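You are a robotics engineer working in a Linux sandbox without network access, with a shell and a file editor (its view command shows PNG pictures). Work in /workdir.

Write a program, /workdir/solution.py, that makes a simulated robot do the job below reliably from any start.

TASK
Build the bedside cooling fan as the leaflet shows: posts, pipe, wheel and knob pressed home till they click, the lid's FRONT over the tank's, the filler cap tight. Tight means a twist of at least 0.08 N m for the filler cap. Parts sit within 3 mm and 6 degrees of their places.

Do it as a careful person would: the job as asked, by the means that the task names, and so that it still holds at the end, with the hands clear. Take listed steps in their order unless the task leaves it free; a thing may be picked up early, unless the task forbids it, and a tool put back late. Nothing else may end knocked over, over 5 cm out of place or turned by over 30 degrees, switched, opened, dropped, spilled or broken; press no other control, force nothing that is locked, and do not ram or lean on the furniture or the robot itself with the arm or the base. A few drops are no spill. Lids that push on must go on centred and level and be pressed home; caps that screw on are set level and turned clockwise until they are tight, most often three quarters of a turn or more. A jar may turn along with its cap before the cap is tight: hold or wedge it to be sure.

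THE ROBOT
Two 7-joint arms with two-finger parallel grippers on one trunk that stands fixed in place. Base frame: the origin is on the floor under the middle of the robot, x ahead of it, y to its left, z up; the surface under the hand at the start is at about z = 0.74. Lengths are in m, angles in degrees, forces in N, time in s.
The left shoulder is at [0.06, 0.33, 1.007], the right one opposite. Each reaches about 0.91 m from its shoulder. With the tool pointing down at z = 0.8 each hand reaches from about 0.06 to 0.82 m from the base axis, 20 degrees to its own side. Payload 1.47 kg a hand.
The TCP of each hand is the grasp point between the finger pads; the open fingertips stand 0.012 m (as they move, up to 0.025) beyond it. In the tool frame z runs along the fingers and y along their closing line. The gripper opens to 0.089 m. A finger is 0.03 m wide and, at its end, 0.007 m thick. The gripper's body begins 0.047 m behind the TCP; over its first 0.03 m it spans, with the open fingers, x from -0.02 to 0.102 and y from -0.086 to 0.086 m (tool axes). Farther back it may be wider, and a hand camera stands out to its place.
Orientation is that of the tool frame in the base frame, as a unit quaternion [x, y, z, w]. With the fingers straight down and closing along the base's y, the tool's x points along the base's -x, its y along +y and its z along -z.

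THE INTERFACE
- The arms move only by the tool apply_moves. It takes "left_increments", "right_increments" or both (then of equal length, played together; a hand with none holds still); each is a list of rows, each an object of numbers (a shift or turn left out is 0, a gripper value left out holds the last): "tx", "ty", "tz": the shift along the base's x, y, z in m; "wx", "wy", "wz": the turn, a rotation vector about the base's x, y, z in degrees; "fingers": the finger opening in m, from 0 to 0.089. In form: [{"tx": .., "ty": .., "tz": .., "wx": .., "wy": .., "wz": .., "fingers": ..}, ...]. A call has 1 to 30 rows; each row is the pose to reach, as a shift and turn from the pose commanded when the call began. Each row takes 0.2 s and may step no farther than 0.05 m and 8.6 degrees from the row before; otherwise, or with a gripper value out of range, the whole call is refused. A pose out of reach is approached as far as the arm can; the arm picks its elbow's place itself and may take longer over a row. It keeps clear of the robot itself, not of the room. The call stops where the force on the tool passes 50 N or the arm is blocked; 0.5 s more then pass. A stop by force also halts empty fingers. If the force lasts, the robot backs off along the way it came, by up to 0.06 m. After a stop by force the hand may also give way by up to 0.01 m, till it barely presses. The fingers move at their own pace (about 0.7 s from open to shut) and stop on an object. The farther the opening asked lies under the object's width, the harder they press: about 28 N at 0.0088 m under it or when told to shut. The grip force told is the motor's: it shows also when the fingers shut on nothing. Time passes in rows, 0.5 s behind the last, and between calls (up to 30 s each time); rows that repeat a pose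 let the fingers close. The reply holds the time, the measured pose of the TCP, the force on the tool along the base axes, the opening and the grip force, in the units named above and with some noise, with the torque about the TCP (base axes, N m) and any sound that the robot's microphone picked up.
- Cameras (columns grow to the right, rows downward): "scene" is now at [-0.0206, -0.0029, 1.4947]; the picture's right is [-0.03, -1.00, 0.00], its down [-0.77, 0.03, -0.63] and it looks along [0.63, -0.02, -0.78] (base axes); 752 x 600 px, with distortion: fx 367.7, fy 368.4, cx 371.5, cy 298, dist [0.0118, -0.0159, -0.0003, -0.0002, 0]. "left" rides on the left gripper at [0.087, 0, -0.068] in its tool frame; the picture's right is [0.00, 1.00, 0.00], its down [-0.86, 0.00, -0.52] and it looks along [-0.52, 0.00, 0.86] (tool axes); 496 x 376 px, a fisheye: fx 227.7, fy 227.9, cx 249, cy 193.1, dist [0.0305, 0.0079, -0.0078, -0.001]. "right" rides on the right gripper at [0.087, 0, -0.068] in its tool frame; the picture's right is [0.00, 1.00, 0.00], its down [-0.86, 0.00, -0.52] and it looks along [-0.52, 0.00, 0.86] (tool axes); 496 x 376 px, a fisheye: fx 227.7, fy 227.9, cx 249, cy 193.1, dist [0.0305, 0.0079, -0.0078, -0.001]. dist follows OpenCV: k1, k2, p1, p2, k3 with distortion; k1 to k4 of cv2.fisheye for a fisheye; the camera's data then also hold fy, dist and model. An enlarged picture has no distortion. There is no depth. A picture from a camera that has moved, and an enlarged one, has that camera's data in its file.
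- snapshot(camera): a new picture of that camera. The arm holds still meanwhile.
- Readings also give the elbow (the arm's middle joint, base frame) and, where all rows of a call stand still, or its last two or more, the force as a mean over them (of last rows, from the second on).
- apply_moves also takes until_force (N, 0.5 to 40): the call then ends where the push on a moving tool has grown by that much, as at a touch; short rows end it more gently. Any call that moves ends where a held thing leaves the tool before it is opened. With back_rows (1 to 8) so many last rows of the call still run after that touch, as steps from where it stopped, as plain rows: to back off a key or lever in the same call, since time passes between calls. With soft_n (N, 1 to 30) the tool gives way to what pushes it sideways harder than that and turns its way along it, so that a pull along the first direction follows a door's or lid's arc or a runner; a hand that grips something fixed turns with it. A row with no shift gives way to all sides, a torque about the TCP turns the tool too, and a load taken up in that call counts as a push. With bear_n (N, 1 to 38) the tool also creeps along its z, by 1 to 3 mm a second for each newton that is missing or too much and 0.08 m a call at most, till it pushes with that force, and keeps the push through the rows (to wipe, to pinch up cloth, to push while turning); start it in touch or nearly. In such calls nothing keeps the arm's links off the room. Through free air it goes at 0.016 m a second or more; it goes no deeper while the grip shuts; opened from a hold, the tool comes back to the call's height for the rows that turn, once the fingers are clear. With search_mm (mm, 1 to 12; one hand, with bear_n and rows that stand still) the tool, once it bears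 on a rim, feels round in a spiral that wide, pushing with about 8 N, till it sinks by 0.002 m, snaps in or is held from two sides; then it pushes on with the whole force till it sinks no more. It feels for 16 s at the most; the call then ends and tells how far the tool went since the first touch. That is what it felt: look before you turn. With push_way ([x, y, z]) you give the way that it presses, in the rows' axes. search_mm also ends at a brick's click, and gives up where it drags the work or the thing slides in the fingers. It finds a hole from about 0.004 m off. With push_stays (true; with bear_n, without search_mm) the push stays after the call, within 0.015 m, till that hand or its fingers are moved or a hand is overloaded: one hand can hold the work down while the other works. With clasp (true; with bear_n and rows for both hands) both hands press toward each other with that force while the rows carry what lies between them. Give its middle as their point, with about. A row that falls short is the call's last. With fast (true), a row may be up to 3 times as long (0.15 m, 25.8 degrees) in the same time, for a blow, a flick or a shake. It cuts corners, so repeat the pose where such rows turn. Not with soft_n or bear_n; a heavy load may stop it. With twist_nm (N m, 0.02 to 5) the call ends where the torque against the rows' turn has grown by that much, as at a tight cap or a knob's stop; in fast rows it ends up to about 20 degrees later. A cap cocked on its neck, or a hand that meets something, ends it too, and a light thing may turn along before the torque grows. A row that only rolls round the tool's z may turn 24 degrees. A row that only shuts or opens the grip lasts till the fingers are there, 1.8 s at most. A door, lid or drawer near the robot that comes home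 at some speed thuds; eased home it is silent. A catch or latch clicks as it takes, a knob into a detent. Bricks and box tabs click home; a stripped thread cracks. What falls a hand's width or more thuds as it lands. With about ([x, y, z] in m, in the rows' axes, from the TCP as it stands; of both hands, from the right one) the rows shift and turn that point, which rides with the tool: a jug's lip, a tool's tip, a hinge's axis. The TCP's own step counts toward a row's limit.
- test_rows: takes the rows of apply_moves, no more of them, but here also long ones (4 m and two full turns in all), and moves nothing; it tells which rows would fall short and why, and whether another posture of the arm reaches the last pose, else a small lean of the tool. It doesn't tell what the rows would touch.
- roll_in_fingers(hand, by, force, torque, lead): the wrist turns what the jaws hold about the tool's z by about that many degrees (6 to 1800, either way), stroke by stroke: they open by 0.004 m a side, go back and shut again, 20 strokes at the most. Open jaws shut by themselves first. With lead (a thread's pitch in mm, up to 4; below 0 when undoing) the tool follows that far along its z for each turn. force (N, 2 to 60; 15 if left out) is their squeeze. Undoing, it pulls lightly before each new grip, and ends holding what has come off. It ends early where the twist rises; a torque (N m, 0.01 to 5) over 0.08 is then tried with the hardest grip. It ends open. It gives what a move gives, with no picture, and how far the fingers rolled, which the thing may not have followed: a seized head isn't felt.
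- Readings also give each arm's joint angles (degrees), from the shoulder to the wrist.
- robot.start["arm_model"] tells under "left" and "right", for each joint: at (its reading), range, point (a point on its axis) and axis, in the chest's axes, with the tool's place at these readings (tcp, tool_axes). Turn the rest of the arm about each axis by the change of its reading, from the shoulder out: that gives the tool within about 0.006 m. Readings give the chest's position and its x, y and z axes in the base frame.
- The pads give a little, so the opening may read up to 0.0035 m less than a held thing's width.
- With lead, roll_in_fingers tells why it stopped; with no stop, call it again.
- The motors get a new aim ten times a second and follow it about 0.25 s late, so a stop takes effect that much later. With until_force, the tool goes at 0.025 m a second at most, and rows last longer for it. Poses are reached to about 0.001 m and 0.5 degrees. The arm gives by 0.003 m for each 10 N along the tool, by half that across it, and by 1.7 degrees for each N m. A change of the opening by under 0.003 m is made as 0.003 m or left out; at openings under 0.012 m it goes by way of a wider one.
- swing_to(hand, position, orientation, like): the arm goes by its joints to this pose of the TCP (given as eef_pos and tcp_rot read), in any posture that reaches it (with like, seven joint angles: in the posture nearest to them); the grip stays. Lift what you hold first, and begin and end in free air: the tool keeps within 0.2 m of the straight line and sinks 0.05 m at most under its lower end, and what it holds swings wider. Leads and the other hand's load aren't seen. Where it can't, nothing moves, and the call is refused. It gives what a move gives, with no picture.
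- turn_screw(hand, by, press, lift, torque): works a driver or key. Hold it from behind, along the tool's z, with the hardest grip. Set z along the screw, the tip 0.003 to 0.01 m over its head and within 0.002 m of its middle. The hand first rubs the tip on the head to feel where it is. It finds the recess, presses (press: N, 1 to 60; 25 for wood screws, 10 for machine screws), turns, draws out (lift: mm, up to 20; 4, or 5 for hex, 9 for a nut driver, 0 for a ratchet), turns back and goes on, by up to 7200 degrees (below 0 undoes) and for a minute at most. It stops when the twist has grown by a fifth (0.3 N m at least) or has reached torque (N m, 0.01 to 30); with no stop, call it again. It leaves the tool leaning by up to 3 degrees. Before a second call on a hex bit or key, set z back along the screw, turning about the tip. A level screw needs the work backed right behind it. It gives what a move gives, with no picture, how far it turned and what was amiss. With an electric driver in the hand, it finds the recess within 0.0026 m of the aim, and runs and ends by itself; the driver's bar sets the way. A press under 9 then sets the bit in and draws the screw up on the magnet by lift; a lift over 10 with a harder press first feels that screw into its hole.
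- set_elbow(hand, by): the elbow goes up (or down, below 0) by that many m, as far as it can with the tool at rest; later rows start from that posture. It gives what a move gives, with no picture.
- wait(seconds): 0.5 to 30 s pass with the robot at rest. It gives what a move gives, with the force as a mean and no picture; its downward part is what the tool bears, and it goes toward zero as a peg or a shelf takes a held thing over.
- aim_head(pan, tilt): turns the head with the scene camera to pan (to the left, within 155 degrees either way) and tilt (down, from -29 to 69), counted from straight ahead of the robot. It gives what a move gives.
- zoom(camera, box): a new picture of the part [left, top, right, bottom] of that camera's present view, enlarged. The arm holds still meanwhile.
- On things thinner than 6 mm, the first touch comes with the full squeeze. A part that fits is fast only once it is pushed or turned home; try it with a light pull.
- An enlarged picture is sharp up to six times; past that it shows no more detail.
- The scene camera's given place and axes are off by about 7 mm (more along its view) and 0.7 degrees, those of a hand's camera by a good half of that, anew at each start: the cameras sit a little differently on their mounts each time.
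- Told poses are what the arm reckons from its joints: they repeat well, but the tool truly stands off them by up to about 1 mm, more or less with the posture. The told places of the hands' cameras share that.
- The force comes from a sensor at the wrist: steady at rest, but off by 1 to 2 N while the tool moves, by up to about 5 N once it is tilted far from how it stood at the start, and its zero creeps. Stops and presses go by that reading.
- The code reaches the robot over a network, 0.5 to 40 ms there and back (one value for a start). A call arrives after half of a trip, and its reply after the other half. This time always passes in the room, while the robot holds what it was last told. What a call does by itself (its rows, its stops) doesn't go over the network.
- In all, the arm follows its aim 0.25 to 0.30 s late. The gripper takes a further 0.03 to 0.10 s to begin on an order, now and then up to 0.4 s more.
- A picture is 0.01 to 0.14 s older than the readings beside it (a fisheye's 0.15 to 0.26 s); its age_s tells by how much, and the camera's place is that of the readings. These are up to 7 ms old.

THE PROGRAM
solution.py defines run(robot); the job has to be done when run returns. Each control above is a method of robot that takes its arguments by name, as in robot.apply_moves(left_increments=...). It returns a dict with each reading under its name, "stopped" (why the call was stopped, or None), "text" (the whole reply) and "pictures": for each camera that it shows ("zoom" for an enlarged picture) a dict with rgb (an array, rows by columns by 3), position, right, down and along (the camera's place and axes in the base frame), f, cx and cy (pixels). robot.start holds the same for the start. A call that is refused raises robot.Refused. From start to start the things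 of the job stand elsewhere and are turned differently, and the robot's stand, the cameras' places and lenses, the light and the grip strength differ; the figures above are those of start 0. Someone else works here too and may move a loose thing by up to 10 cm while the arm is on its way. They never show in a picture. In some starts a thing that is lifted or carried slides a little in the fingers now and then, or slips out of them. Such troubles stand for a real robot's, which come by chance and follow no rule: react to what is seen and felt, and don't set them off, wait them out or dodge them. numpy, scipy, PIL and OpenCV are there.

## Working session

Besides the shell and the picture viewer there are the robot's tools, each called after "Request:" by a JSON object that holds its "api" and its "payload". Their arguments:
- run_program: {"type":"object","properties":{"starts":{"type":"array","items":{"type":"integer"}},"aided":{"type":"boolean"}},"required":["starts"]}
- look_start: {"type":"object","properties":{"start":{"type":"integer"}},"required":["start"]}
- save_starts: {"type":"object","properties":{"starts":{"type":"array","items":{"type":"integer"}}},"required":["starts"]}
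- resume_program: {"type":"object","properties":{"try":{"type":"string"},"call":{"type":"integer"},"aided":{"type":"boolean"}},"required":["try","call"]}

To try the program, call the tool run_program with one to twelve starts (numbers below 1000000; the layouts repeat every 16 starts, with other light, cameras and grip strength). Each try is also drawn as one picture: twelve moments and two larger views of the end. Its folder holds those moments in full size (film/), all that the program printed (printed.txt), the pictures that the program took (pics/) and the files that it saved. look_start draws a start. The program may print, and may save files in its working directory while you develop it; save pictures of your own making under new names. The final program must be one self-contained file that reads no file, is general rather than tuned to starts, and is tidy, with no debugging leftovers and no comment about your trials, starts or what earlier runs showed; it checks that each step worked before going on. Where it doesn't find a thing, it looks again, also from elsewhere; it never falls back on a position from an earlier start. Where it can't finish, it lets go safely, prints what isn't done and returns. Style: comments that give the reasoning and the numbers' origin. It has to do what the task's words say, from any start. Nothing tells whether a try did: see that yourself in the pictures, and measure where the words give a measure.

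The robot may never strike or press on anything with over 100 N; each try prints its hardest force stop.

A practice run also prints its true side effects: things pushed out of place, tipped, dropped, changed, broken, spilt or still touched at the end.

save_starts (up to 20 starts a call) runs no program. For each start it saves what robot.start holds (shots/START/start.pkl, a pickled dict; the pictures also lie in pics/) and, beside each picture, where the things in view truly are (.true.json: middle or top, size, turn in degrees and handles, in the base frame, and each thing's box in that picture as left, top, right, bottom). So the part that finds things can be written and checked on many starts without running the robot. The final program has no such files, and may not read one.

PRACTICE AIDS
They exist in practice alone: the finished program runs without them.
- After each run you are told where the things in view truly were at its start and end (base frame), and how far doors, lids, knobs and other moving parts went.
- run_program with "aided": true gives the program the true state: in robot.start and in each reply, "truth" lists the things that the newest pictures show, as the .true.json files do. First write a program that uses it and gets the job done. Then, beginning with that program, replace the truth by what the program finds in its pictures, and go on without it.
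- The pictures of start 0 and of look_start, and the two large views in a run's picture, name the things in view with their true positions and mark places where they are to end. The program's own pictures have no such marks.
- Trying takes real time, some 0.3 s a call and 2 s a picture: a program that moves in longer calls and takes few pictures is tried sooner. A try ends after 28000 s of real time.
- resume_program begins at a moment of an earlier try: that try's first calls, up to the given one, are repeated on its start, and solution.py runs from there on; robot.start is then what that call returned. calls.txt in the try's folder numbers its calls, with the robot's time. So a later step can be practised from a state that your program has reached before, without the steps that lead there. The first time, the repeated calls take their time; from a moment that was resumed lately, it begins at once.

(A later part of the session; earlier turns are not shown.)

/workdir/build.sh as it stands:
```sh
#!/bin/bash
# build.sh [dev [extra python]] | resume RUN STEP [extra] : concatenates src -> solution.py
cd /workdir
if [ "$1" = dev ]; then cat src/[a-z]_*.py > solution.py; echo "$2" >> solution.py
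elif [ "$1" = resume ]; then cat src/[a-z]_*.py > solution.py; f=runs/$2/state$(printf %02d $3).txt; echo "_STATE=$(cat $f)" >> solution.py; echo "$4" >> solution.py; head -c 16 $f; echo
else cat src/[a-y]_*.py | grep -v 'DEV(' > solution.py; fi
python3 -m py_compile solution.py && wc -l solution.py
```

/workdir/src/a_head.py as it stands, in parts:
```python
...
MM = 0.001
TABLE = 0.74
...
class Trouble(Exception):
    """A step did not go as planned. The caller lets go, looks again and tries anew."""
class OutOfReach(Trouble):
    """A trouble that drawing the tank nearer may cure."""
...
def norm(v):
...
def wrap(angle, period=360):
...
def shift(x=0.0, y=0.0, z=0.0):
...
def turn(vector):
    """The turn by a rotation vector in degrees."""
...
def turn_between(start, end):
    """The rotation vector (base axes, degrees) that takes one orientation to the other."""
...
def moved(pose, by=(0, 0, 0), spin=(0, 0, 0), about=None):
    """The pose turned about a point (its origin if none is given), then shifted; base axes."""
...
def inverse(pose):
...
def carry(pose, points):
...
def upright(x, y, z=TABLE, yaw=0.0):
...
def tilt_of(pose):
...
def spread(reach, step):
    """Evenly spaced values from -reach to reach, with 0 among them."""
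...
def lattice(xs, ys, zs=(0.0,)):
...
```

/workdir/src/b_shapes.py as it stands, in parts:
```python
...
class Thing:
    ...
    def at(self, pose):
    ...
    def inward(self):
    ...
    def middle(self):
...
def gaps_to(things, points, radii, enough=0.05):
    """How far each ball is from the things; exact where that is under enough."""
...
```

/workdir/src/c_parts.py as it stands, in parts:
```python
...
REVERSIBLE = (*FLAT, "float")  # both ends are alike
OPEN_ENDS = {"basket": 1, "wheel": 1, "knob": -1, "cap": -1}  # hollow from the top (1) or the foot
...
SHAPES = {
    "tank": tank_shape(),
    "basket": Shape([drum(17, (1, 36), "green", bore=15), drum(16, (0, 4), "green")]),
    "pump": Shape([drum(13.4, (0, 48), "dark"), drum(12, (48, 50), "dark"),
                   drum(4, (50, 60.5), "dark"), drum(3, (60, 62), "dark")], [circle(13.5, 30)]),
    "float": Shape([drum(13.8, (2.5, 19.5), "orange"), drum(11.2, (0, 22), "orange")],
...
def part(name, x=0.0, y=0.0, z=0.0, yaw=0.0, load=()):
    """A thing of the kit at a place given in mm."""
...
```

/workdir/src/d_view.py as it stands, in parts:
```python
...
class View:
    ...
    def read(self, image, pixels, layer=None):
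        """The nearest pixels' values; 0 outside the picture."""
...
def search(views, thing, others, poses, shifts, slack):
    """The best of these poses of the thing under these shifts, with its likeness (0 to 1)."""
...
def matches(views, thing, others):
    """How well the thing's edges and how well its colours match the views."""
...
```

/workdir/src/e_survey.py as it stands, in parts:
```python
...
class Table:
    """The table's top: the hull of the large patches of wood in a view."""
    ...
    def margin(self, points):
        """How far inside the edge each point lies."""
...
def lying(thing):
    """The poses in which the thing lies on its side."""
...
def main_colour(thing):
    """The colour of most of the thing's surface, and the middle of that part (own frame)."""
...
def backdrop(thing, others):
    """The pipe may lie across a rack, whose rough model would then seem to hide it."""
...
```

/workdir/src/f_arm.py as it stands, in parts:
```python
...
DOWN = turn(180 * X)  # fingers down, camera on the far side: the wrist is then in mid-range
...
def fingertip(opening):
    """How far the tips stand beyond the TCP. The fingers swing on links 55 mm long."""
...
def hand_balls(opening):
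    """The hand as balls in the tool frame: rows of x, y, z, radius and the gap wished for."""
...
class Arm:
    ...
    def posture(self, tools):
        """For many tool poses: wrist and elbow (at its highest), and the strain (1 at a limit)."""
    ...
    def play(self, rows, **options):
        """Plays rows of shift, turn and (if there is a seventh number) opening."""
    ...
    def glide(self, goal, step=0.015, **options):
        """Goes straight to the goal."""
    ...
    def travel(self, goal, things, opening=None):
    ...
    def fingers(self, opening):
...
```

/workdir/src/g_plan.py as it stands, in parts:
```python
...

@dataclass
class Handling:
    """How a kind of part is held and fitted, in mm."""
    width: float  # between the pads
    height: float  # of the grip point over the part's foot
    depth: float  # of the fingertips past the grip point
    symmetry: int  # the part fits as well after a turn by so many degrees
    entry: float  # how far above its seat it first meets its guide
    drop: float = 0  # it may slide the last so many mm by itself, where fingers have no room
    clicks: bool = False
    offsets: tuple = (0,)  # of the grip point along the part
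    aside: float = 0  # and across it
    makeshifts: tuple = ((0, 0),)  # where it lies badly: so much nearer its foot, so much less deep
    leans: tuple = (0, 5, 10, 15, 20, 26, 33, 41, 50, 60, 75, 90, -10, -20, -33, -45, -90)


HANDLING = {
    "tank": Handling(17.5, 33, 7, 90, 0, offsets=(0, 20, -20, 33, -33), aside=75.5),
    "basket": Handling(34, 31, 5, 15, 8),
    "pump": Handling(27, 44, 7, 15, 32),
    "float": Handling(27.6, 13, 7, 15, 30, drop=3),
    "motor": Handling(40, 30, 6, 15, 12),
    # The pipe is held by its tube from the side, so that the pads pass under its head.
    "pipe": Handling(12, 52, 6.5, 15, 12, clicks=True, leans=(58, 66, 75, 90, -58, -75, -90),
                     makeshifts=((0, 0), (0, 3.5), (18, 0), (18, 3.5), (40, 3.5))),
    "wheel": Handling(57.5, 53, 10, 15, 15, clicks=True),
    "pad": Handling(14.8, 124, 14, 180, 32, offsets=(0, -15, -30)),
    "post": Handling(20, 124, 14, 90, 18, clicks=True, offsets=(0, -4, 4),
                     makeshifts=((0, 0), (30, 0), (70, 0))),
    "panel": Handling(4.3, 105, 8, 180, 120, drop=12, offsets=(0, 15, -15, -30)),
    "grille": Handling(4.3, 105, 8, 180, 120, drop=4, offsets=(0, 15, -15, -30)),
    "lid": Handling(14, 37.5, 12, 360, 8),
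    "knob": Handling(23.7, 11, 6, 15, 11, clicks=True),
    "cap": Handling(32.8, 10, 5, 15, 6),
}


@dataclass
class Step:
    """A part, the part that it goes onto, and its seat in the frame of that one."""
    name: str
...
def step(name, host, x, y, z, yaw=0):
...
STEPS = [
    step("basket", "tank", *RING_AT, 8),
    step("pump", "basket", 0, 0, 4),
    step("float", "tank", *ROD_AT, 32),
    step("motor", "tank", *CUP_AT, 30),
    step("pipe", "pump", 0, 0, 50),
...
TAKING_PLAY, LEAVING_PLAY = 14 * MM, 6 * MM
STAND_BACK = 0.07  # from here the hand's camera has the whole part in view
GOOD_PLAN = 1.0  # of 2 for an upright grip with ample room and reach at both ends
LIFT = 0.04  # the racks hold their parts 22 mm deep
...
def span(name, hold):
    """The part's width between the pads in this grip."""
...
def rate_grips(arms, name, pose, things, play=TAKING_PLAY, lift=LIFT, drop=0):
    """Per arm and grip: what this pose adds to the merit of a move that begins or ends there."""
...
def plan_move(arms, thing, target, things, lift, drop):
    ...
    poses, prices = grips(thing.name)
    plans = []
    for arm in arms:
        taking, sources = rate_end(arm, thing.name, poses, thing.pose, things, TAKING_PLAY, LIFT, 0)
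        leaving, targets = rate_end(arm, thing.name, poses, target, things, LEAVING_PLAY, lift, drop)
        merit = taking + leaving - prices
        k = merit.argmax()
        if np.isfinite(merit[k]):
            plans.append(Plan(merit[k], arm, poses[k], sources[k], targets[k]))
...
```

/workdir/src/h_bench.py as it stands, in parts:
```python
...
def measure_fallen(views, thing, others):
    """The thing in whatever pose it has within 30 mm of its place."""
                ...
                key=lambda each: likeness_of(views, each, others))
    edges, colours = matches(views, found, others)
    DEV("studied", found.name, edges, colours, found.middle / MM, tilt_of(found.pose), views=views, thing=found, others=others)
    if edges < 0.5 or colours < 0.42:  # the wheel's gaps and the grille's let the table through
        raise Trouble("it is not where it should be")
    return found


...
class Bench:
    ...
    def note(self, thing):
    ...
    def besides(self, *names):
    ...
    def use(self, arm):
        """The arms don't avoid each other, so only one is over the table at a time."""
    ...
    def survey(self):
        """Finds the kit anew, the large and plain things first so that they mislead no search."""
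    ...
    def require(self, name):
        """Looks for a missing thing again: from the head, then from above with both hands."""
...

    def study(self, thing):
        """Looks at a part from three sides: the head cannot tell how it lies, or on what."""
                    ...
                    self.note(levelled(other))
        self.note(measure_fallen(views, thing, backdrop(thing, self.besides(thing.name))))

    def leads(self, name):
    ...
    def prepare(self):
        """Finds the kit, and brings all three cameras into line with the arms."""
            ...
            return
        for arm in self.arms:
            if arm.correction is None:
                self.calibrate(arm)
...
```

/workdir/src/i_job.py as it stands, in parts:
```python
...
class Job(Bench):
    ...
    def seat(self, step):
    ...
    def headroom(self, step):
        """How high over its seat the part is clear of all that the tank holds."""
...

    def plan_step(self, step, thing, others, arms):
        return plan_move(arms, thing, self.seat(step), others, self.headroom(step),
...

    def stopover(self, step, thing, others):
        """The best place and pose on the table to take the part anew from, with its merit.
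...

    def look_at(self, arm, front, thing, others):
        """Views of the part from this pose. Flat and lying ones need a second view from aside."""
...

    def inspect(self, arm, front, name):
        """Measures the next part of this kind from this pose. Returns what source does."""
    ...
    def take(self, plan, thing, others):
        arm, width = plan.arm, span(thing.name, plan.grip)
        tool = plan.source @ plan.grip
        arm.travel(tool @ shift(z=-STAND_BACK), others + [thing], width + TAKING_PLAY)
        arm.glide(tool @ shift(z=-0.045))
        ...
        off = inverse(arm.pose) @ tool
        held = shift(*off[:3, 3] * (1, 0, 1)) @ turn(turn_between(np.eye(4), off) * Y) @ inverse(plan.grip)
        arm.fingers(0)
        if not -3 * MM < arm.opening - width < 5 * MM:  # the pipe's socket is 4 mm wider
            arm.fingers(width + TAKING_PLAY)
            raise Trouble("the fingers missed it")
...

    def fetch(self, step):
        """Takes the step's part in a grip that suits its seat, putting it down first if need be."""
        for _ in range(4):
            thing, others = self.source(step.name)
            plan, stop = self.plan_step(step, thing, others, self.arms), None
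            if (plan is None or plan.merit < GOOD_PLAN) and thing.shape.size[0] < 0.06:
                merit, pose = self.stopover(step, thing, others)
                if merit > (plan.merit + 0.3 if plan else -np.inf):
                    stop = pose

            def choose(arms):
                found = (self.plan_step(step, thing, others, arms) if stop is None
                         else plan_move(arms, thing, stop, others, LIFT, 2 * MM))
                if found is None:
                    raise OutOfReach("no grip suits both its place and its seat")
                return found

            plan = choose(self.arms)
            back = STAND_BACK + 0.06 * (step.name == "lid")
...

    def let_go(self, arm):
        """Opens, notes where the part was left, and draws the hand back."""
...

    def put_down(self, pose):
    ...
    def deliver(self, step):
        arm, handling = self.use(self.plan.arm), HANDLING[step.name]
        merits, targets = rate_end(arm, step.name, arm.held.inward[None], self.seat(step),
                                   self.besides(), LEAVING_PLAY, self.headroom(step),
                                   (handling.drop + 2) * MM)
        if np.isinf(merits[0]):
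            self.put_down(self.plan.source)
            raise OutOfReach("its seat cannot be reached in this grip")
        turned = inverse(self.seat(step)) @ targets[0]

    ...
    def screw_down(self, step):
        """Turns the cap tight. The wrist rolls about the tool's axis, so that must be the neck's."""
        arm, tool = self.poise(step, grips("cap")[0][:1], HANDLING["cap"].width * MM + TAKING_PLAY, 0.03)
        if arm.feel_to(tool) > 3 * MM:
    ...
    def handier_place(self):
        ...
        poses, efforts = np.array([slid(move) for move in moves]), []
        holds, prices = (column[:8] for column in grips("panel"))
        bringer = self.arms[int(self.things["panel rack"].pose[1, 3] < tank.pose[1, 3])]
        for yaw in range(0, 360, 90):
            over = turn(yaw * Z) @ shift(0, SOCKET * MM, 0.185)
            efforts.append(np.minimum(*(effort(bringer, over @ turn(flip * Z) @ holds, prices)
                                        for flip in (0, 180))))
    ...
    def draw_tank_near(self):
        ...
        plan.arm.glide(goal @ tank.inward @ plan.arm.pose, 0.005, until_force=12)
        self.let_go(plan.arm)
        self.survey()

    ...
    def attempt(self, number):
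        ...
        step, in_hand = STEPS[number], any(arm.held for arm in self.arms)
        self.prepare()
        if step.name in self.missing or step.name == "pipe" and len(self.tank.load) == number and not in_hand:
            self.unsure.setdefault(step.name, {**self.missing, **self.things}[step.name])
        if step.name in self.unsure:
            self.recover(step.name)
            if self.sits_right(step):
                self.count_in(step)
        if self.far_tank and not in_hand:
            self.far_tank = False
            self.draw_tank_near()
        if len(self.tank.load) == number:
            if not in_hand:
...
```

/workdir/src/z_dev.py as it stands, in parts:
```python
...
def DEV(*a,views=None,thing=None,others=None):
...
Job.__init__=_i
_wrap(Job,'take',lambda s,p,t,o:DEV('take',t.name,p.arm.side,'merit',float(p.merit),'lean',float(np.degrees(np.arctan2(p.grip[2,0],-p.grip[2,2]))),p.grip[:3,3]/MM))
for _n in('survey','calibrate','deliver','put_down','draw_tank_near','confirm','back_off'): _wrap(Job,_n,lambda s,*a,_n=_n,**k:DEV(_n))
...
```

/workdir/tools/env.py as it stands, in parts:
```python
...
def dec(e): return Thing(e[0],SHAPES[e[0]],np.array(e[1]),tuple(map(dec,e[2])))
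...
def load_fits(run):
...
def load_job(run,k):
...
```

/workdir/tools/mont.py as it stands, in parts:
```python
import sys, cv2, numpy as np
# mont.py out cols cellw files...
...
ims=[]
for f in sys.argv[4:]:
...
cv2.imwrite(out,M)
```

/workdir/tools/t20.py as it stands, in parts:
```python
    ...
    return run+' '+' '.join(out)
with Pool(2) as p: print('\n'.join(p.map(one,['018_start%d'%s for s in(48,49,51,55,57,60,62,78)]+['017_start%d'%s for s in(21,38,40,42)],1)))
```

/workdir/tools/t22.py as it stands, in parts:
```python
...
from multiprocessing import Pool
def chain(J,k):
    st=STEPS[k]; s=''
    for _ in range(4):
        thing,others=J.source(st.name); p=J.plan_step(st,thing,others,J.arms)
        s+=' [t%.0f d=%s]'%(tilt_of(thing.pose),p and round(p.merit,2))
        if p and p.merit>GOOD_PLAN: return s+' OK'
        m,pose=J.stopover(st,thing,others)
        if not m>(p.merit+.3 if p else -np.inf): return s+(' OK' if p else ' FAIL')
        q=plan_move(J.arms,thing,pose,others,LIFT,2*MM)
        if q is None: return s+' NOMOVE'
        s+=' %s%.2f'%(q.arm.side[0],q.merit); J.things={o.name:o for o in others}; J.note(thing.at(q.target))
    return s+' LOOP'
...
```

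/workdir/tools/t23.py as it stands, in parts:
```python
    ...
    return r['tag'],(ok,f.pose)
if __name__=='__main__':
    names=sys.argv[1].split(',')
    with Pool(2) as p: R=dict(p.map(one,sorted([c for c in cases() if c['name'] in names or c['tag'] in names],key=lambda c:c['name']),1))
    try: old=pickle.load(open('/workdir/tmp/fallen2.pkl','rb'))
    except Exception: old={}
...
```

View /workdir/tmp/a.png

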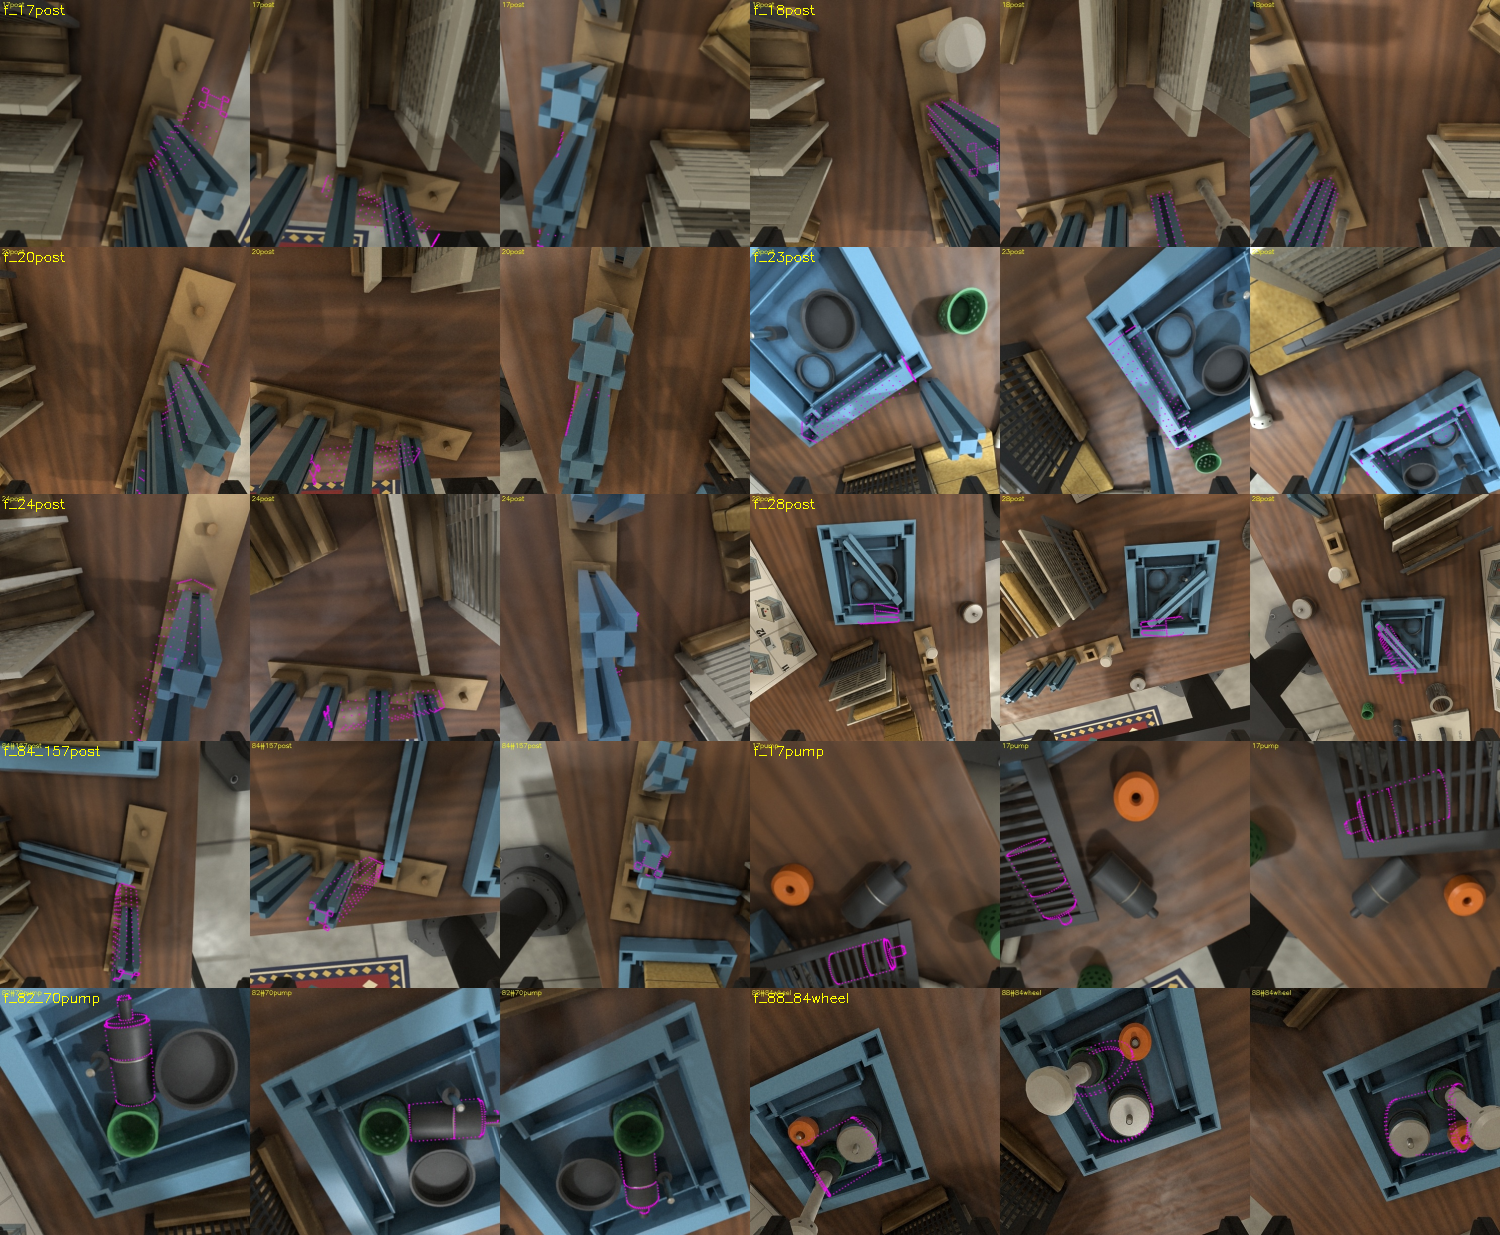

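```bash
cd /workdir && export OMP_NUM_THREADS=1; time python3 tools/t23.py pad,panel,grille,lid
```

```text
17grille REJ e0.45 c0.65 z765 t102 (d16 t98) | 18grille  e0.53 c0.71 z806 t4 (d1 t5) | 23grille  e0.58 c0.76 z806 t5 (d1 t5) | 24grille  e0.56 c0.72 z804 t5 (d1 t5) | 17lid  e0.73 c0.78 z791 t22 (d1 t22) | 28grille  e0.60 c0.65 z805 t0 (d1 t0) | 20lid  e0.75 c0.79 z761 t0 (d1 t0) | 18lid  e0.77 c0.75 z788 t19 (d1 t19) | 23lid  e0.75 c0.73 z762 t1 (d0 t0) | 21lid  e0.74 c0.74 z795 t17 (d1 t17) | 25lid  e0.77 c0.87 z762 t0 (d1 t0) | 28lid  e0.79 c0.81 z762 t0 (d1 t0) | 17pad  e0.77 c0.89 z747 t89 (d1 t90) | 20pad  e0.78 c0.88 z747 t90 (d1 t90) | 18pad  e0.66 c0.91 z814 t0 (d1 t0) | 23pad  e0.72 c0.81 z746 t90 (d1 t90) | 21pad  e0.63 c0.90 z815 t1 (d1 t0) | 24pad  e0.70 c0.94 z787 t91 (d1 t90) | 25pad  e0.70 c0.90 z872 t90 (d0 t90) | 28pad  e0.71 c0.93 z814 t0 (d1 t0) | 17panel  e0.60 c0.68 z832 t3 (d6 t5) | 18panel  e0.74 c0.80 z806 t5 (d1 t5) | 20panel  e0.70 c0.72 z804 t14 (d1 t14) | 21panel  e0.71 c0.61 z804 t14 (d1 t14) | 23panel  e0.82 c0.60 z780 t90 (d1 t91) | 25panel  e0.86 c0.72 z742 t90 (d0 t90) | 24panel  e0.74 c0.81 z805 t5 (d0 t5) | 
real	5m54.570s
user	11m39.703s
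sys	0m1.675s
```

```bash
cd /workdir && export OMP_NUM_THREADS=1; python3 tools/t23.py float,knob,cap; cat > tools/t24.py <<'E'
"""grips available at the fallen poses"""
exec(open('/workdir/tools/t23.py').read().replace("__name__=='__main__'","False"))
F=pickle.load(open('/workdir/tmp/fallen2.pkl','rb'))
bad='18post 28post 84#157post 88#84wheel 82#70pump 80#91wheel 80#104wheel'.split()
class R: start={}
J=Job(R)
def go(r):
    th=part(r['name']).at(F[r['tag']][1]); others=[dec(o) for o in r['others']]
    if r['table'] is not None: J.table=Table.__new__(Table); J.table.sides=r['table']
    return '%s t%.0f z%.0f: '%(r['tag'],tilt_of(th.pose),th.middle[2]/MM)+'/'.join('%.1f'%rate_grips(J.arms,th.name,th.pose,others,p*MM).max() for p in (14,4))
if __name__=='__main__':
  with Pool(2) as p: print(' | '.join(p.map(go,sorted([c for c in cases() if c['tag'] in F and F[c['tag']][0] and c['tag'] not in bad],key=lambda c:c['name']))))
E
echo; echo; python3 tools/t24.py
```

```text
18cap  e0.82 c0.90 z749 t0 | 17cap REJ e0.60 c0.00 z772 t99 | 21cap  e0.81 c0.81 z749 t180 | 20cap  e0.70 c0.94 z756 t90 | 23cap REJ e0.48 c0.25 z756 t90 | 24cap  e0.81 c0.85 z749 t180 | 25cap  e0.81 c0.84 z749 t180 | 28cap  e0.81 c0.87 z749 t0 | 17float  e0.76 c0.97 z751 t0 (d1 t0) | 18float  e0.74 c0.99 z751 t0 (d0 t0) | 20float  e0.75 c0.92 z751 t1 (d1 t0) | 21float  e0.76 c0.97 z785 t90 (d1 t90) | 23float  e0.75 c0.98 z751 t0 (d1 t0) | 24float  e0.79 c0.98 z751 t0 (d1 t0) | 28float REJ e0.49 c0.57 z754 t90 (d12 t90) | 18knob REJ e0.26 c0.00 z752 t90 | 20knob  e0.65 c0.86 z755 t179 | 21knob  e0.74 c0.91 z753 t86 | 23knob  e0.68 c0.82 z749 t0 | 24knob  e0.68 c0.81 z752 t90 | 25knob  e0.66 c0.83 z752 t90 | 28knob  e0.71 c0.83 z749 t0 | 

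17basket t180 z758: 1.0/1.0 | 20basket t0 z758: 1.0/1.0 | 21basket t180 z758: 1.0/1.0 | 23basket t0 z758: 1.0/1.0 | 24basket t90 z757: 0.7/0.7 | 28basket t0 z759: 1.0/1.0 | 89#43basket t90 z757: -inf/0.0 | 18cap t0 z749: 1.0/1.0 | 20cap t90 z756: 0.5/0.5 | 21cap t180 z749: 1.0/1.0 | 24cap t180 z749: 1.0/1.0 | 25cap t180 z749: 0.9/0.9 | 28cap t0 z749: 1.0/1.0 | 17float t0 z751: 1.0/1.0 | 18float t0 z751: 1.0/1.0 | 20float t1 z751: 1.0/1.0 | 21float t90 z785: -inf/-inf | 23float t0 z751: 1.0/1.0 | 24float t0 z751: 1.0/1.0 | 18grille t4 z806: 1.0/1.0 | 23grille t5 z806: 1.0/1.0 | 24grille t5 z804: 1.0/1.0 | 28grille t0 z805: 1.0/1.0 | 20knob t179 z755: 1.0/0.7 | 21knob t86 z753: 0.7/0.7 | 23knob t0 z749: 1.0/1.0 | 24knob t90 z752: 0.7/0.7 | 25knob t90 z752: 0.7/0.6 | 28knob t0 z749: 1.0/1.0 | 17lid t22 z791: 1.0/1.0 | 18lid t19 z788: 1.0/1.0 | 20lid t0 z761: 1.0/1.0 | 21lid t17 z795: 1.0/1.0 | 23lid t1 z762: 1.0/1.0 | 25lid t0 z762: 1.0/1.0 | 28lid t0 z762: 1.0/1.0 | 28motor t90 z790: 0.7/0.7 | 81#79motor t3 z770: 1.0/1.0 | 85#73motor t0 z769: 0.9/0.9 | 17pad t89 z747: -inf/-inf | 18pad t0 z814: 0.9/0.9 | 20pad t90 z747: -inf/-inf | 21pad t1 z815: 1.0/1.0 | 23pad t90 z746: -inf/-inf | 24pad t91 z787: -inf/-inf | 25pad t90 z872: 0.9/0.9 | 28pad t0 z814: -inf/-inf | 17panel t3 z832: 0.9/0.9 | 18panel t5 z806: 1.0/1.0 | 20panel t14 z804: -inf/-inf | 21panel t14 z804: -inf/-inf | 23panel t90 z780: -inf/-inf | 24panel t5 z805: 1.0/1.0 | 25panel t90 z742: -inf/-inf | 21post t90 z753: -0.0/0.1 | 25post t90 z750: 0.2/0.2 | 18pump t90 z753: 0.6/0.5 | 20pump t90 z753: 0.7/0.7 | 21pump t90 z753: 0.7/0.7 | 23pump t1 z771: 0.9/0.9 | 24pump t0 z771: 1.0/1.0 | 25pump t90 z754: 0.7/0.7 | 82#86pump t75 z768: -inf/-inf | 87#44pump t80 z769: -inf/-inf | 20wheel t107 z778: 0.5/0.5 | 23wheel t0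 z772: 1.0/1.0 | 24wheel t0 z813: 1.0/1.0 | 25wheel t90 z769: 0.7/0.7 | 28wheel t0 z772: 0.9/0.9 | 80#89wheel t93 z806: 0.7/0.7
```

```bash
cd /workdir && python3 tools/mont.py tmp/a.png 2 750 tmp/f_{20panel,21panel,28pad,21float,21post,25post,28float,23panel}.jpg
```

```text
(no output)
```

View /workdir/tmp/a.png

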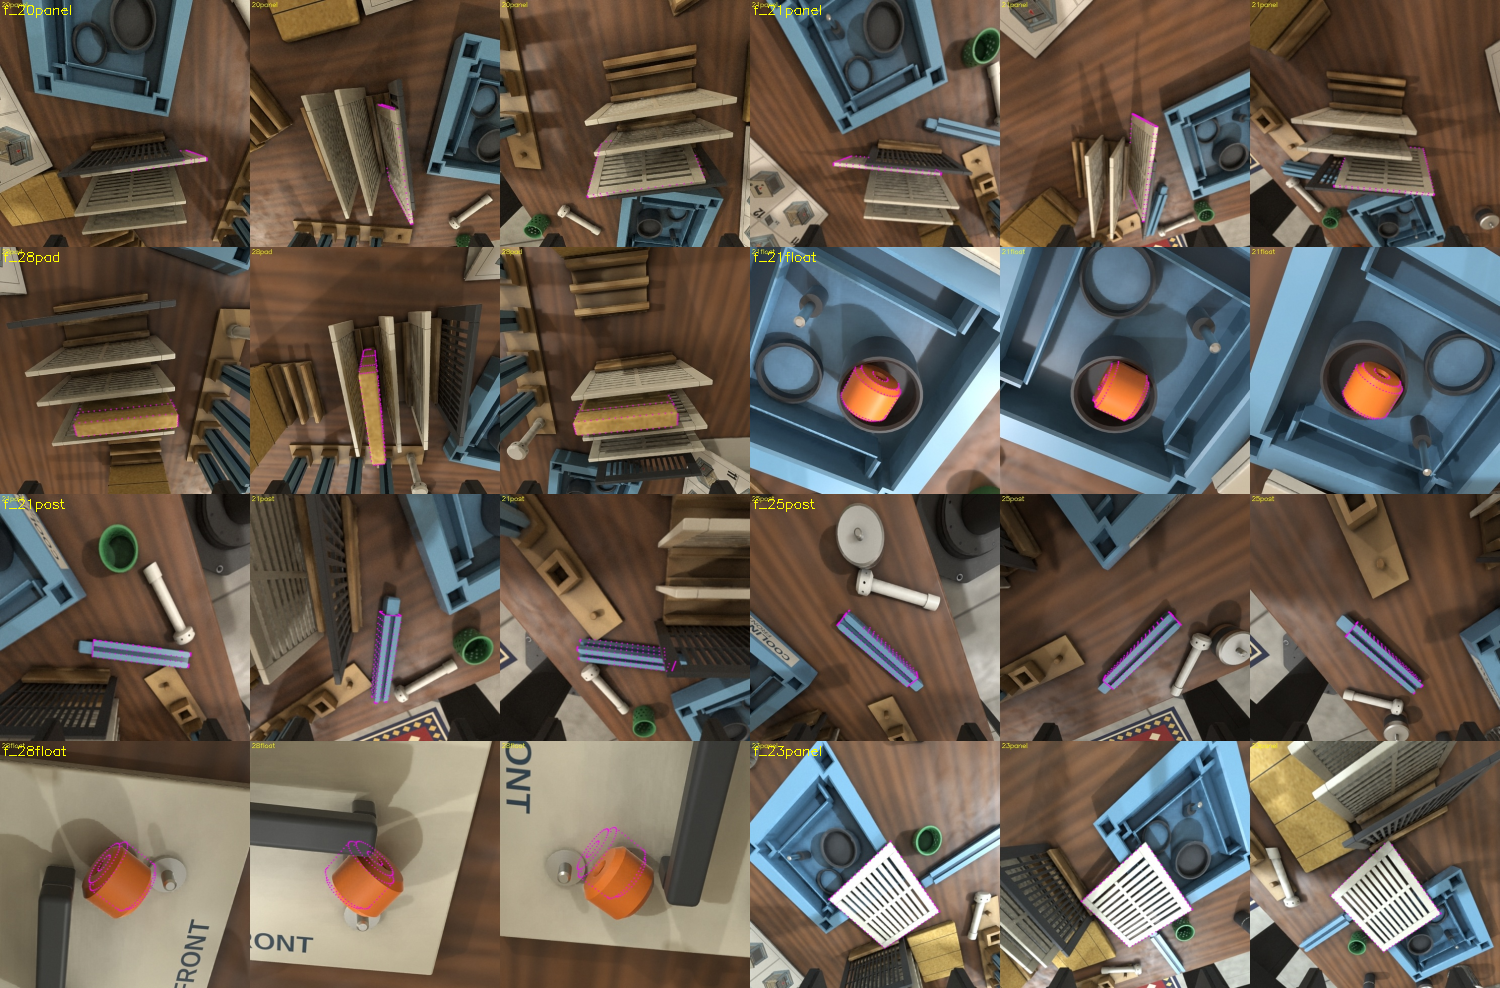

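```bash
cd /workdir && rm -rf src_020 && cp -r src src_020 && python3 - <<'E'
import sys; sys.path.insert(0,'tools')
from sub import *
sub('g_plan.py','''    makeshifts: tuple = ((0, 0),)  # where it lies badly: so much nearer its foot, so much less deep
''','',''', -90),
                     makeshifts=((0, 0), (0, 3.5), (18, 0), (18, 3.5), (40, 3.5))),''',', -90)),',
''', offsets=(0, -4, 4),
                     makeshifts=((0, 0), (30, 0), (70, 0))),''',', offsets=(0, -4, 4)),')
between('g_plan.py','@dataclass\nclass Plan:',None,'''@dataclass
class Grip:
    pose: np.ndarray  # of the tool in the part's frame
    width: float  # between the pads
    price: float = 0  # a straight and centred grip costs nothing
    play: float = TAKING_PLAY


@dataclass
class Plan:
    merit: float
    arm: Arm
    grip: Grip
    source: np.ndarray  # the part where it is and where it goes, each turned to suit the grip
    target: np.ndarray


@cache
def usual_grips(name):
    handling, grips = HANDLING[name], []
    width = handling.width * MM
    for yaw, offset, lean in itertools.product((0, 180) if name in ("lid", "tank") else (0,),
                                               handling.offsets, handling.leans):
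        # From the side the tips must stay clear of the table that the part may lie on. A pad
        # that meets the part askew leads with its (rounded) corner, so it goes less deep.
        depth = handling.depth
        if abs(lean) > 35:
            depth = np.clip(min(handling.height, handling.width / 2) - 2.5, 6.5, 10)
        depth -= 12 * np.sin(np.radians(abs(wrap(lean, 90))))
        pose = (upright(offset * MM, handling.aside * MM, handling.height * MM, yaw)
                @ DOWN @ turn(lean * Y) @ shift(z=depth * MM - fingertip(width)))
        # Leaning backward brings the camera low, where it judges distances poorly.
        price = (abs(lean) - handling.leans[0]) / 90 - min(lean, 0) / 200 + abs(offset) / 80
        grips.append(Grip(pose, width, price))
    if name in OPEN_ENDS:  # it may stand on its head
        grips += [replace(grip, pose=SHAPES[name].flip @ grip.pose) for grip in grips]
    return grips


@cache
def makeshift_grips(name):
    """For a part that has fallen into a tight place: grips on any bit of it, with little play."""
    thing, shape, spots, grips = part(name), SHAPES[name], [], []
    for solid in (s for s in shape.solids if s.half[2] > 4 * MM and s.half[1] < 0.04):
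        x, _, z = np.maximum(solid.half - 6 * MM, 0)
        for spot in np.unique(lattice([0] if solid.is_drum else (-x, 0, x), [0], (-z, 0, z)), axis=0):
            spots += [(shift(*solid.centre + spot) @ turn(lean * Y), 2 * solid.half[1])
                      for lean in range(0, 360, 30)]
    if shape.drums[0] and name != "pipe":  # by its ends; the pipe is too long for that
        spots.append((shift(*shape.middle) @ turn(90 * X), shape.height))
        spots.append((shift(*shape.middle) @ turn(-90 * X), shape.height))
    for (spot, width), aside, depth in itertools.product(spots, (0, -11, 11), (6, 2)):
        pose, balls = spot @ shift(aside * MM, 0, depth * MM - fingertip(width)), hand_balls(width)
        if gaps_to([thing], carry(pose, balls[:, :3]), balls[:, 3]).min() > -0.5 * MM:
            lever = norm(spot[:3, 3] - shape.middle)
            grips.append(Grip(pose, width, 1 + 8 * lever + abs(aside) / 50 - depth / 15, 5 * MM))
    return grips


def rate_end(arm, name, grip, pose, things, play=TAKING_PLAY, lift=LIFT, drop=0):
    """The merit of this grip on the part at this pose, and the pose turned to suit the grip best."""
    ways_round = [pose] + [pose @ SHAPES[name].flip] * bool(name in REVERSIBLE and tilt_of(pose) > 30)
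    turned = np.array([way @ turn(yaw * Z) for way in ways_round
                       for yaw in range(0, 360, HANDLING[name].symmetry)])
    tools = turned @ grip.pose
    stations = np.stack([shift(z=drop) @ tools, shift(z=drop + 0.02) @ tools,
                         tools @ shift(z=-STAND_BACK), shift(z=lift) @ tools], 1)
    strain = arm.posture(stations.reshape(-1, 4, 4))[2].reshape(-1, 4).max(1)
    room, balls = np.zeros(len(tools)), hand_balls(grip.width + min(play, grip.play))
    if (strain < 1).any():
        room[strain < 1] = arm.room(np.vstack(stations[strain < 1]), balls, things).reshape(-1, 4).min(1)
    merit = np.where(room > 0.1, 2 * room - room ** 2 - 0.6 * np.maximum(strain, 0) ** 3
                     - 0.1 * strain - grip.price / 2, -np.inf)
    return merit.max(), turned[merit.argmax()]


def rate_holds(holds, name, pose, things, *more):
    """The same merit for each of some pairs of an arm and a grip."""
    return np.array([rate_end(arm, name, grip, pose, things, *more)[0] for arm, grip in holds])


def holds_on(arms, thing, things):
    """The pairs of an arm and a grip that can take the thing from where it is."""
    holds = list(itertools.product(arms, usual_grips(thing.name)))
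    merits = rate_holds(holds, thing.name, thing.pose, things)
    if merits.max() < 0.4:
        more = list(itertools.product(arms, makeshift_grips(thing.name)))
        holds, merits = holds + more, np.r_[merits, rate_holds(more, thing.name, thing.pose, things)]
    return [holds[k] for k in np.argsort(-merits)[:80] if np.isfinite(merits[k])]


def plan_move(holds, thing, things, target, *more):
    """The best way to bring the thing to the target in one of these holds, or None."""
    plans = []
    for arm, grip in holds:
        taking, source = rate_end(arm, thing.name, grip, thing.pose, things)
        leaving, turned = rate_end(arm, thing.name, grip, target, things, LEAVING_PLAY, *more)
        if np.isfinite(taking + leaving):
            plans.append(Plan(taking + leaving, arm, grip, source, turned))
    return max(plans, key=lambda plan: plan.merit, default=None)


''')
between('i_job.py','    def plan_step(','    def look_at(','''    def stopover(self, step, thing, others, holds):
        """The best place and pose on the table to take the part anew from, with its merit.

        A lying part may need two: one to point it toward a hand, and one to stand it up.
        """
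        spots = lattice(np.arange(0.4, 0.66, 0.03), spread(0.45, 0.03), [TABLE + 0.005])
        space = np.minimum(gaps_to(others, spots, 0, 0.13), self.table.margin(spots) + 0.02)
        spots = spots[np.argsort(0.1 * norm(spots - (0.5, 0, TABLE)) - space)[:30:6]]
        poses = [shift(*spot[:2]) @ rest for spot in spots for rest in [upright(0, 0)] + lying(thing)[::5]]
        usual = list(itertools.product(self.arms, usual_grips(step.name)))
        stops = np.array([rate_holds(usual, step.name, pose, others) for pose in poses])
        here = rate_holds(holds, step.name, thing.pose, others)
        there = rate_holds(usual, step.name, self.seat(step), others, LEAVING_PLAY,
                           self.headroom(step), HANDLING[step.name].drop * MM)
        # A way is as good as its worst move; one that ends on the open table may be less good.
        first = np.array([(here + rate_holds(holds, step.name, pose, others)).max() for pose in poses]) + 0.7
        last = (stops + there).max(1)
        onward = np.minimum((stops[:, None] + stops).max(2) + 0.7, last).max(1)
        merits = np.maximum(np.minimum(first, last) + last / 20,
                            np.minimum(first, onward) + onward / 20 - 0.5)
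        DEV("stopover", merits.max(), merits.argmax(), first[merits.argmax()], last[merits.argmax()], onward[merits.argmax()])
        return merits.max(), poses[merits.argmax()]

    def plan_step(self, step, thing, others):
        """The part's next move and the stopover that it leads to, or None if it leads to the seat."""
        holds = holds_on(self.arms, thing, others)
        if not holds:
            raise Trouble("no hand can get at it")
        plan = self.plan_toward(None, step, thing, others, holds)
        if (plan is None or plan.merit < GOOD_PLAN) and thing.shape.size[0] < 0.06:
            merit, stop = self.stopover(step, thing, others, holds)
            if merit > (plan.merit + 0.3 if plan else -np.inf):
                return self.plan_toward(stop, step, thing, others, holds), stop
        if plan is None:
            raise OutOfReach("no grip suits both its place and its seat")
        return plan, None

    def plan_toward(self, stop, step, thing, others, holds):
        if stop is not None:
            return plan_move(holds, thing, others, stop, LIFT, 2 * MM)
        return plan_move(holds, thing, others, self.seat(step), self.headroom(step),
                         HANDLING[step.name].drop * MM)

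''')
between('i_job.py','    def fetch(','    def let_go(','''    def fetch(self, step):
        """Takes the step's part in a grip that suits its seat, putting it down first if need be."""
        for _ in range(5):
            plan, stop = self.plan_step(step, *self.source(step.name))
            arm, back = self.use(plan.arm), STAND_BACK + 0.06 * (step.name == "lid")
            thing, others = self.inspect(arm, plan.source @ plan.grip.pose @ shift(z=-back), step.name)
            plan = self.plan_toward(stop, step, thing, others, holds_on([arm], thing, others))
            if plan is None:  # it lies a little otherwise than was thought
                continue
            self.take(plan, thing, others)
            in_guides = norm((thing.pose - self.seat(step))[:2, 3]) < 0.005
            arm.glide(shift(z=LIFT + in_guides * HANDLING[step.name].entry * MM) @ arm.pose, 0.01)
            if stop is None:
                return
            self.put_down(plan.target)
        raise Trouble("it could not be brought into a good grip")

''')
sub('i_job.py','''        arm, width = plan.arm, span(thing.name, plan.grip)
        tool = plan.source @ plan.grip
        arm.travel(tool @ shift(z=-STAND_BACK), others + [thing], width + TAKING_PLAY)''','''        arm, grip = plan.arm, plan.grip
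        tool = plan.source @ grip.pose
        arm.travel(tool @ shift(z=-STAND_BACK), others + [thing], grip.width + grip.play)''',
'@ inverse(plan.grip)','@ inverse(grip.pose)',
'''        if not -3 * MM < arm.opening - width < 5 * MM:  # the pipe's socket is 4 mm wider
            arm.fingers(width + TAKING_PLAY)''','''        if not -3 * MM < arm.opening - grip.width < 5 * MM:  # the pipe's socket is 4 mm wider
            arm.fingers(max(arm.opening, grip.width) + grip.play)''',
'''        merits, targets = rate_end(arm, step.name, arm.held.inward[None], self.seat(step),
                                   self.besides(), LEAVING_PLAY, self.headroom(step),
                                   (handling.drop + 2) * MM)
        if np.isinf(merits[0]):''','''        merit, target = rate_end(arm, step.name, replace(self.plan.grip, pose=arm.held.inward),
                                 self.seat(step), self.besides(), LEAVING_PLAY, self.headroom(step),
                                 (handling.drop + 2) * MM)
        if np.isinf(merit):''','@ targets[0]','@ target',
'''        plans = []
        for arm in self.arms:
            merits, poses = rate_end(arm, step.name, np.array(holds), self.seat(step), others,
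                                     opening - HANDLING[step.name].width * MM, rise, 0)
            plans += [(merit - k / 4 + 0.2 * (not arm.parked), arm, self.tank.inward @ pose @ hold)
                      for k, (merit, pose, hold) in enumerate(zip(merits, poses, holds))]
        merit, arm, tool = max(plans, key=lambda plan: plan[0])''','''        plans = []
        for arm, (rank, hold) in itertools.product(self.arms, enumerate(holds)):
            grip = Grip(hold, opening, rank / 2 + 0.4 * arm.parked)
            merit, pose = rate_end(arm, step.name, grip, self.seat(step), others, 0, rise)
            plans.append((merit, arm, self.tank.inward @ pose @ hold))
        merit, arm, tool = max(plans, key=itemgetter(0))''',
'grips("cap")[0][:1]','[usual_grips("cap")[0].pose]',
'''        holds, prices = (column[:8] for column in grips("panel"))
''','''        holds, prices = zip(*((grip.pose, grip.price) for grip in usual_grips("panel")[:8]))
''','turn(flip * Z) @ holds, prices)','turn(flip * Z) @ np.array(holds), prices)')
between('i_job.py','''        for arm in self.arms:
            holds, prices = grips("tank")''','        self.let_go(plan.arm)\n        self.survey()','''        # Seen from the tank, the other things pass by the hand as it goes.
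        way, spin = (goal - tank.pose)[:3, 3], turn_between(tank.pose, goal)
        passing = [other.at(tank.pose @ inverse(moved(tank.pose, share * way, share * spin)) @ other.pose)
                   for share in np.linspace(0, 1, 7) for other in others]
        for arm, grip in itertools.product(self.arms, usual_grips("tank")):
            merit, pose = rate_end(arm, "tank", grip, tank.pose, passing + [tank], LEAVING_PLAY, 0)
            plans.append(Plan(merit, arm, replace(grip, pose=tank.inward @ pose @ grip.pose), tank.pose, goal))
        plan = max(plans, key=lambda plan: plan.merit - plan.grip.price / 2)
        if np.isinf(plan.merit):
            return
        front = tank.pose @ plan.grip.pose @ shift(z=-STAND_BACK)
        tank, others = self.inspect(self.use(plan.arm), front, "tank")
        self.take(replace(plan, source=tank.pose), tank, others)
        plan.arm.glide(goal @ tank.inward @ plan.arm.pose, 0.005, until_force=12)
''')
sub('i_job.py','''        self.prepare()
        if step.name in self.missing''','''        self.prepare()
        if self.far_tank and not in_hand:
            self.far_tank = False
            self.draw_tank_near()
            self.require("tank")
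        if step.name in self.missing''','''        if self.far_tank and not in_hand:
            self.far_tank = False
            self.draw_tank_near()
        if len(''','        if len(')
sub('h_bench.py','''    edges, colours = matches(views, found, others)
    DEV("studied", found.name, edges, colours, found.middle / MM, tilt_of(found.pose), views=views, thing=found, others=others)
    if edges < 0.5 or colours < 0.42:  # the wheel's gaps and the grille's let the table through
        raise Trouble("it is not where it should be")
    return found
''','''    DEV("studied", found.name, *matches(views, found, others), found.middle / MM, tilt_of(found.pose), views=views, thing=found, others=others)
    return found
''','''    def study(self, thing):''','''    def study(self, thing, again=True):''',
'''        self.note(measure_fallen(views, thing, backdrop(thing, self.besides(thing.name))))
''','''        others = backdrop(thing, self.besides(thing.name))
        found = measure_fallen(views, thing, others)
        edges, colours = matches(views, found, others)
        # Among so many poses, some match the edges of other things by up to 0.55. The part's own
        # match by 0.62 or more, or 0.08 less if it is dark.
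        edges += 0.08 * (main_colour(thing)[0] == "dark")
        if colours < 0.42 or edges < (0.5 if again else 0.57):
            raise Trouble("it is not where it should be")
        if again and (edges < 0.62 or norm(found.middle - thing.middle) > 0.025):
            self.study(found, False)  # it may have lain at the border of the search
        else:
            self.note(found)
''')
sub('z_dev.py',"p.grip[2,0],-p.grip[2,2]))),p.grip[:3,3]/MM","p.grip.pose[2,0],-p.grip.pose[2,2]))),p.grip.pose[:3,3]/MM,'MAKESHIFT'*(p.grip.play<0.01)")
E
grep -n 'span(\|rate_grips\|[^_]grips(' src/*.py; ./build.sh dev
python3 - <<'E'
import re
s=open('/workdir/tools/t22.py').read()
i=s.index('def chain'); j=s.index('def one')
s=s[:i]+'''def chain(J,k):
    st=STEPS[k]; s=''
    for _ in range(5):
        thing,others=J.source(st.name)
        try: p,stop=J.plan_step(st,thing,others)
        except Trouble as e: return s+' FAIL '+str(e)
        s+=' [t%.0f %s%.2f%s]'%(tilt_of(thing.pose),p.arm.side[0],p.merit,'M'*(p.grip.play<.01))
        if stop is None: return s+' OK'
        J.things={o.name:o for o in others}; J.note(thing.at(p.target))
    return s+' LOOP'
'''+s[j:]
s=s.replace("with Pool(2) as p:\n    for","if __name__=='__main__':\n  with Pool(2) as p:\n    for")
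open('/workdir/tools/t22.py','w').write(s)
E
cat > tools/t25.py <<'E'
"""planner chains: hard fallen cases + nominal steps"""
from t22 import *
F=pickle.load(open('/workdir/tmp/fallen2.pkl','rb'))
def one(a):
    run,k,tag=a; t0=time.time(); J=load_job(run,max(k,1)) if run!='020_start89' else load_job('018_start57',1)
    if tag:
        e=[e for e in load_fits(run) if e['n']==int(re.search(r'#(\d+)',tag)[1])][0]
        P={o[0]:dec(o) for o in e['others']}
        for n in list(J.things):
            if n in P: J.note(J.things[n].at(P[n].pose))
        J.note(replace(J.tank,load=J.tank.load[:k])); J.note(part(STEPS[k].name).at(F[tag][1] if tag in F else e['result']))
    return '%s %s'%(a,chain(J,k))+' %.0fs'%(time.time()-t0)
import re
C=[('020_start89',0,'89#43basket'),('020_start87',1,'87#44pump'),('020_start82',1,'82#86pump'),('020_start80',5,'80#89wheel')]+[('018_start%d'%s,4,None) for s in (55,51,49,60,78)]+[('018_start78',k,None) for k in (3,6,9,13,16,17,18)]
with Pool(2) as p:
    for s in p.imap(one,C): print(s,flush=True)
E
cd tools; export OMP_NUM_THREADS=1; python3 t25.py; for s in 55 51 49 60 78; do grep -h 'take pipe' ../runs/018_start$s/log.txt | cut -c12-60| tr '\n' '|'; echo; done; grep -E 'take (motor|pad|post|panel|grille|lid|knob)' ../runs/018_start78/log.txt | awk '{printf "%s %s %s; ",$4,$5,$7}'
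```

```text
2199 solution.py
('020_start89', 0, '89#43basket')  [t90 l1.39M] [t90 l1.20] [t0 l1.83] OK 143s
('020_start87', 1, '87#44pump')  FAIL no hand can get at it 6s
('020_start82', 1, '82#86pump')  [t75 l-0.01M] [t90 r1.15] [t0 l1.86] OK 39s
('020_start80', 5, '80#89wheel')  [t93 r1.17] [t90 r1.25] OK 33s
('018_start55', 4, None)  [t87 l0.18M] [t87 r1.78] OK 14s
('018_start51', 4, None)  [t87 l1.31] OK 0s
('018_start49', 4, None)  [t87 l1.43] OK 0s
('018_start60', 4, None)  [t0 r1.81] OK 0s
('018_start78', 4, None)  [t87 r0.89M] [t87 l1.78] OK 53s
('018_start78', 3, None)  [t0 r0.92] [t0 r1.85] OK 22s
('018_start78', 6, None)  FAIL no grip suits both its place and its seat 0s
('018_start78', 9, None)  [t0 r1.45] OK 1s
('018_start78', 13, None)  [t0 l1.41] OK 0s
('018_start78', 16, None)  [t0 l1.87] OK 0s
('018_start78', 17, None)  [t0 r1.85] OK 0s
('018_start78', 18, None)  [t0 r2.00] OK 1s
 take pipe left merit 0.94 lean 58.00 [-24.07   0| take pipe left merit 1.56 lean 58.00 [-21.1    0|
 take pipe left merit 1.04 lean 75.00 [-20.89   0|
 take pipe left merit 1.39 lean 75.00 [-20.89   0|
 take pipe right merit 1.81 lean 58.00 [-21.1    |
 take pipe left merit 1.01 lean 90.00 [-22.02   0| take pipe right merit 1.78 lean 58.00 [-21.1    |
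motor right 1.19; pad left 1.61; pad left 1.80; pad left 1.94; post right 1.45; post left 1.63; post left 1.91; post left 2.00; panel left 1.39; panel left 1.43; panel left 1.71; grille left 1.87; lid right 1.86; lid right 1.02; knob right 2.00; 
```

```bash
cd /workdir && ./build.sh dev
```

```text
2199 solution.py
```

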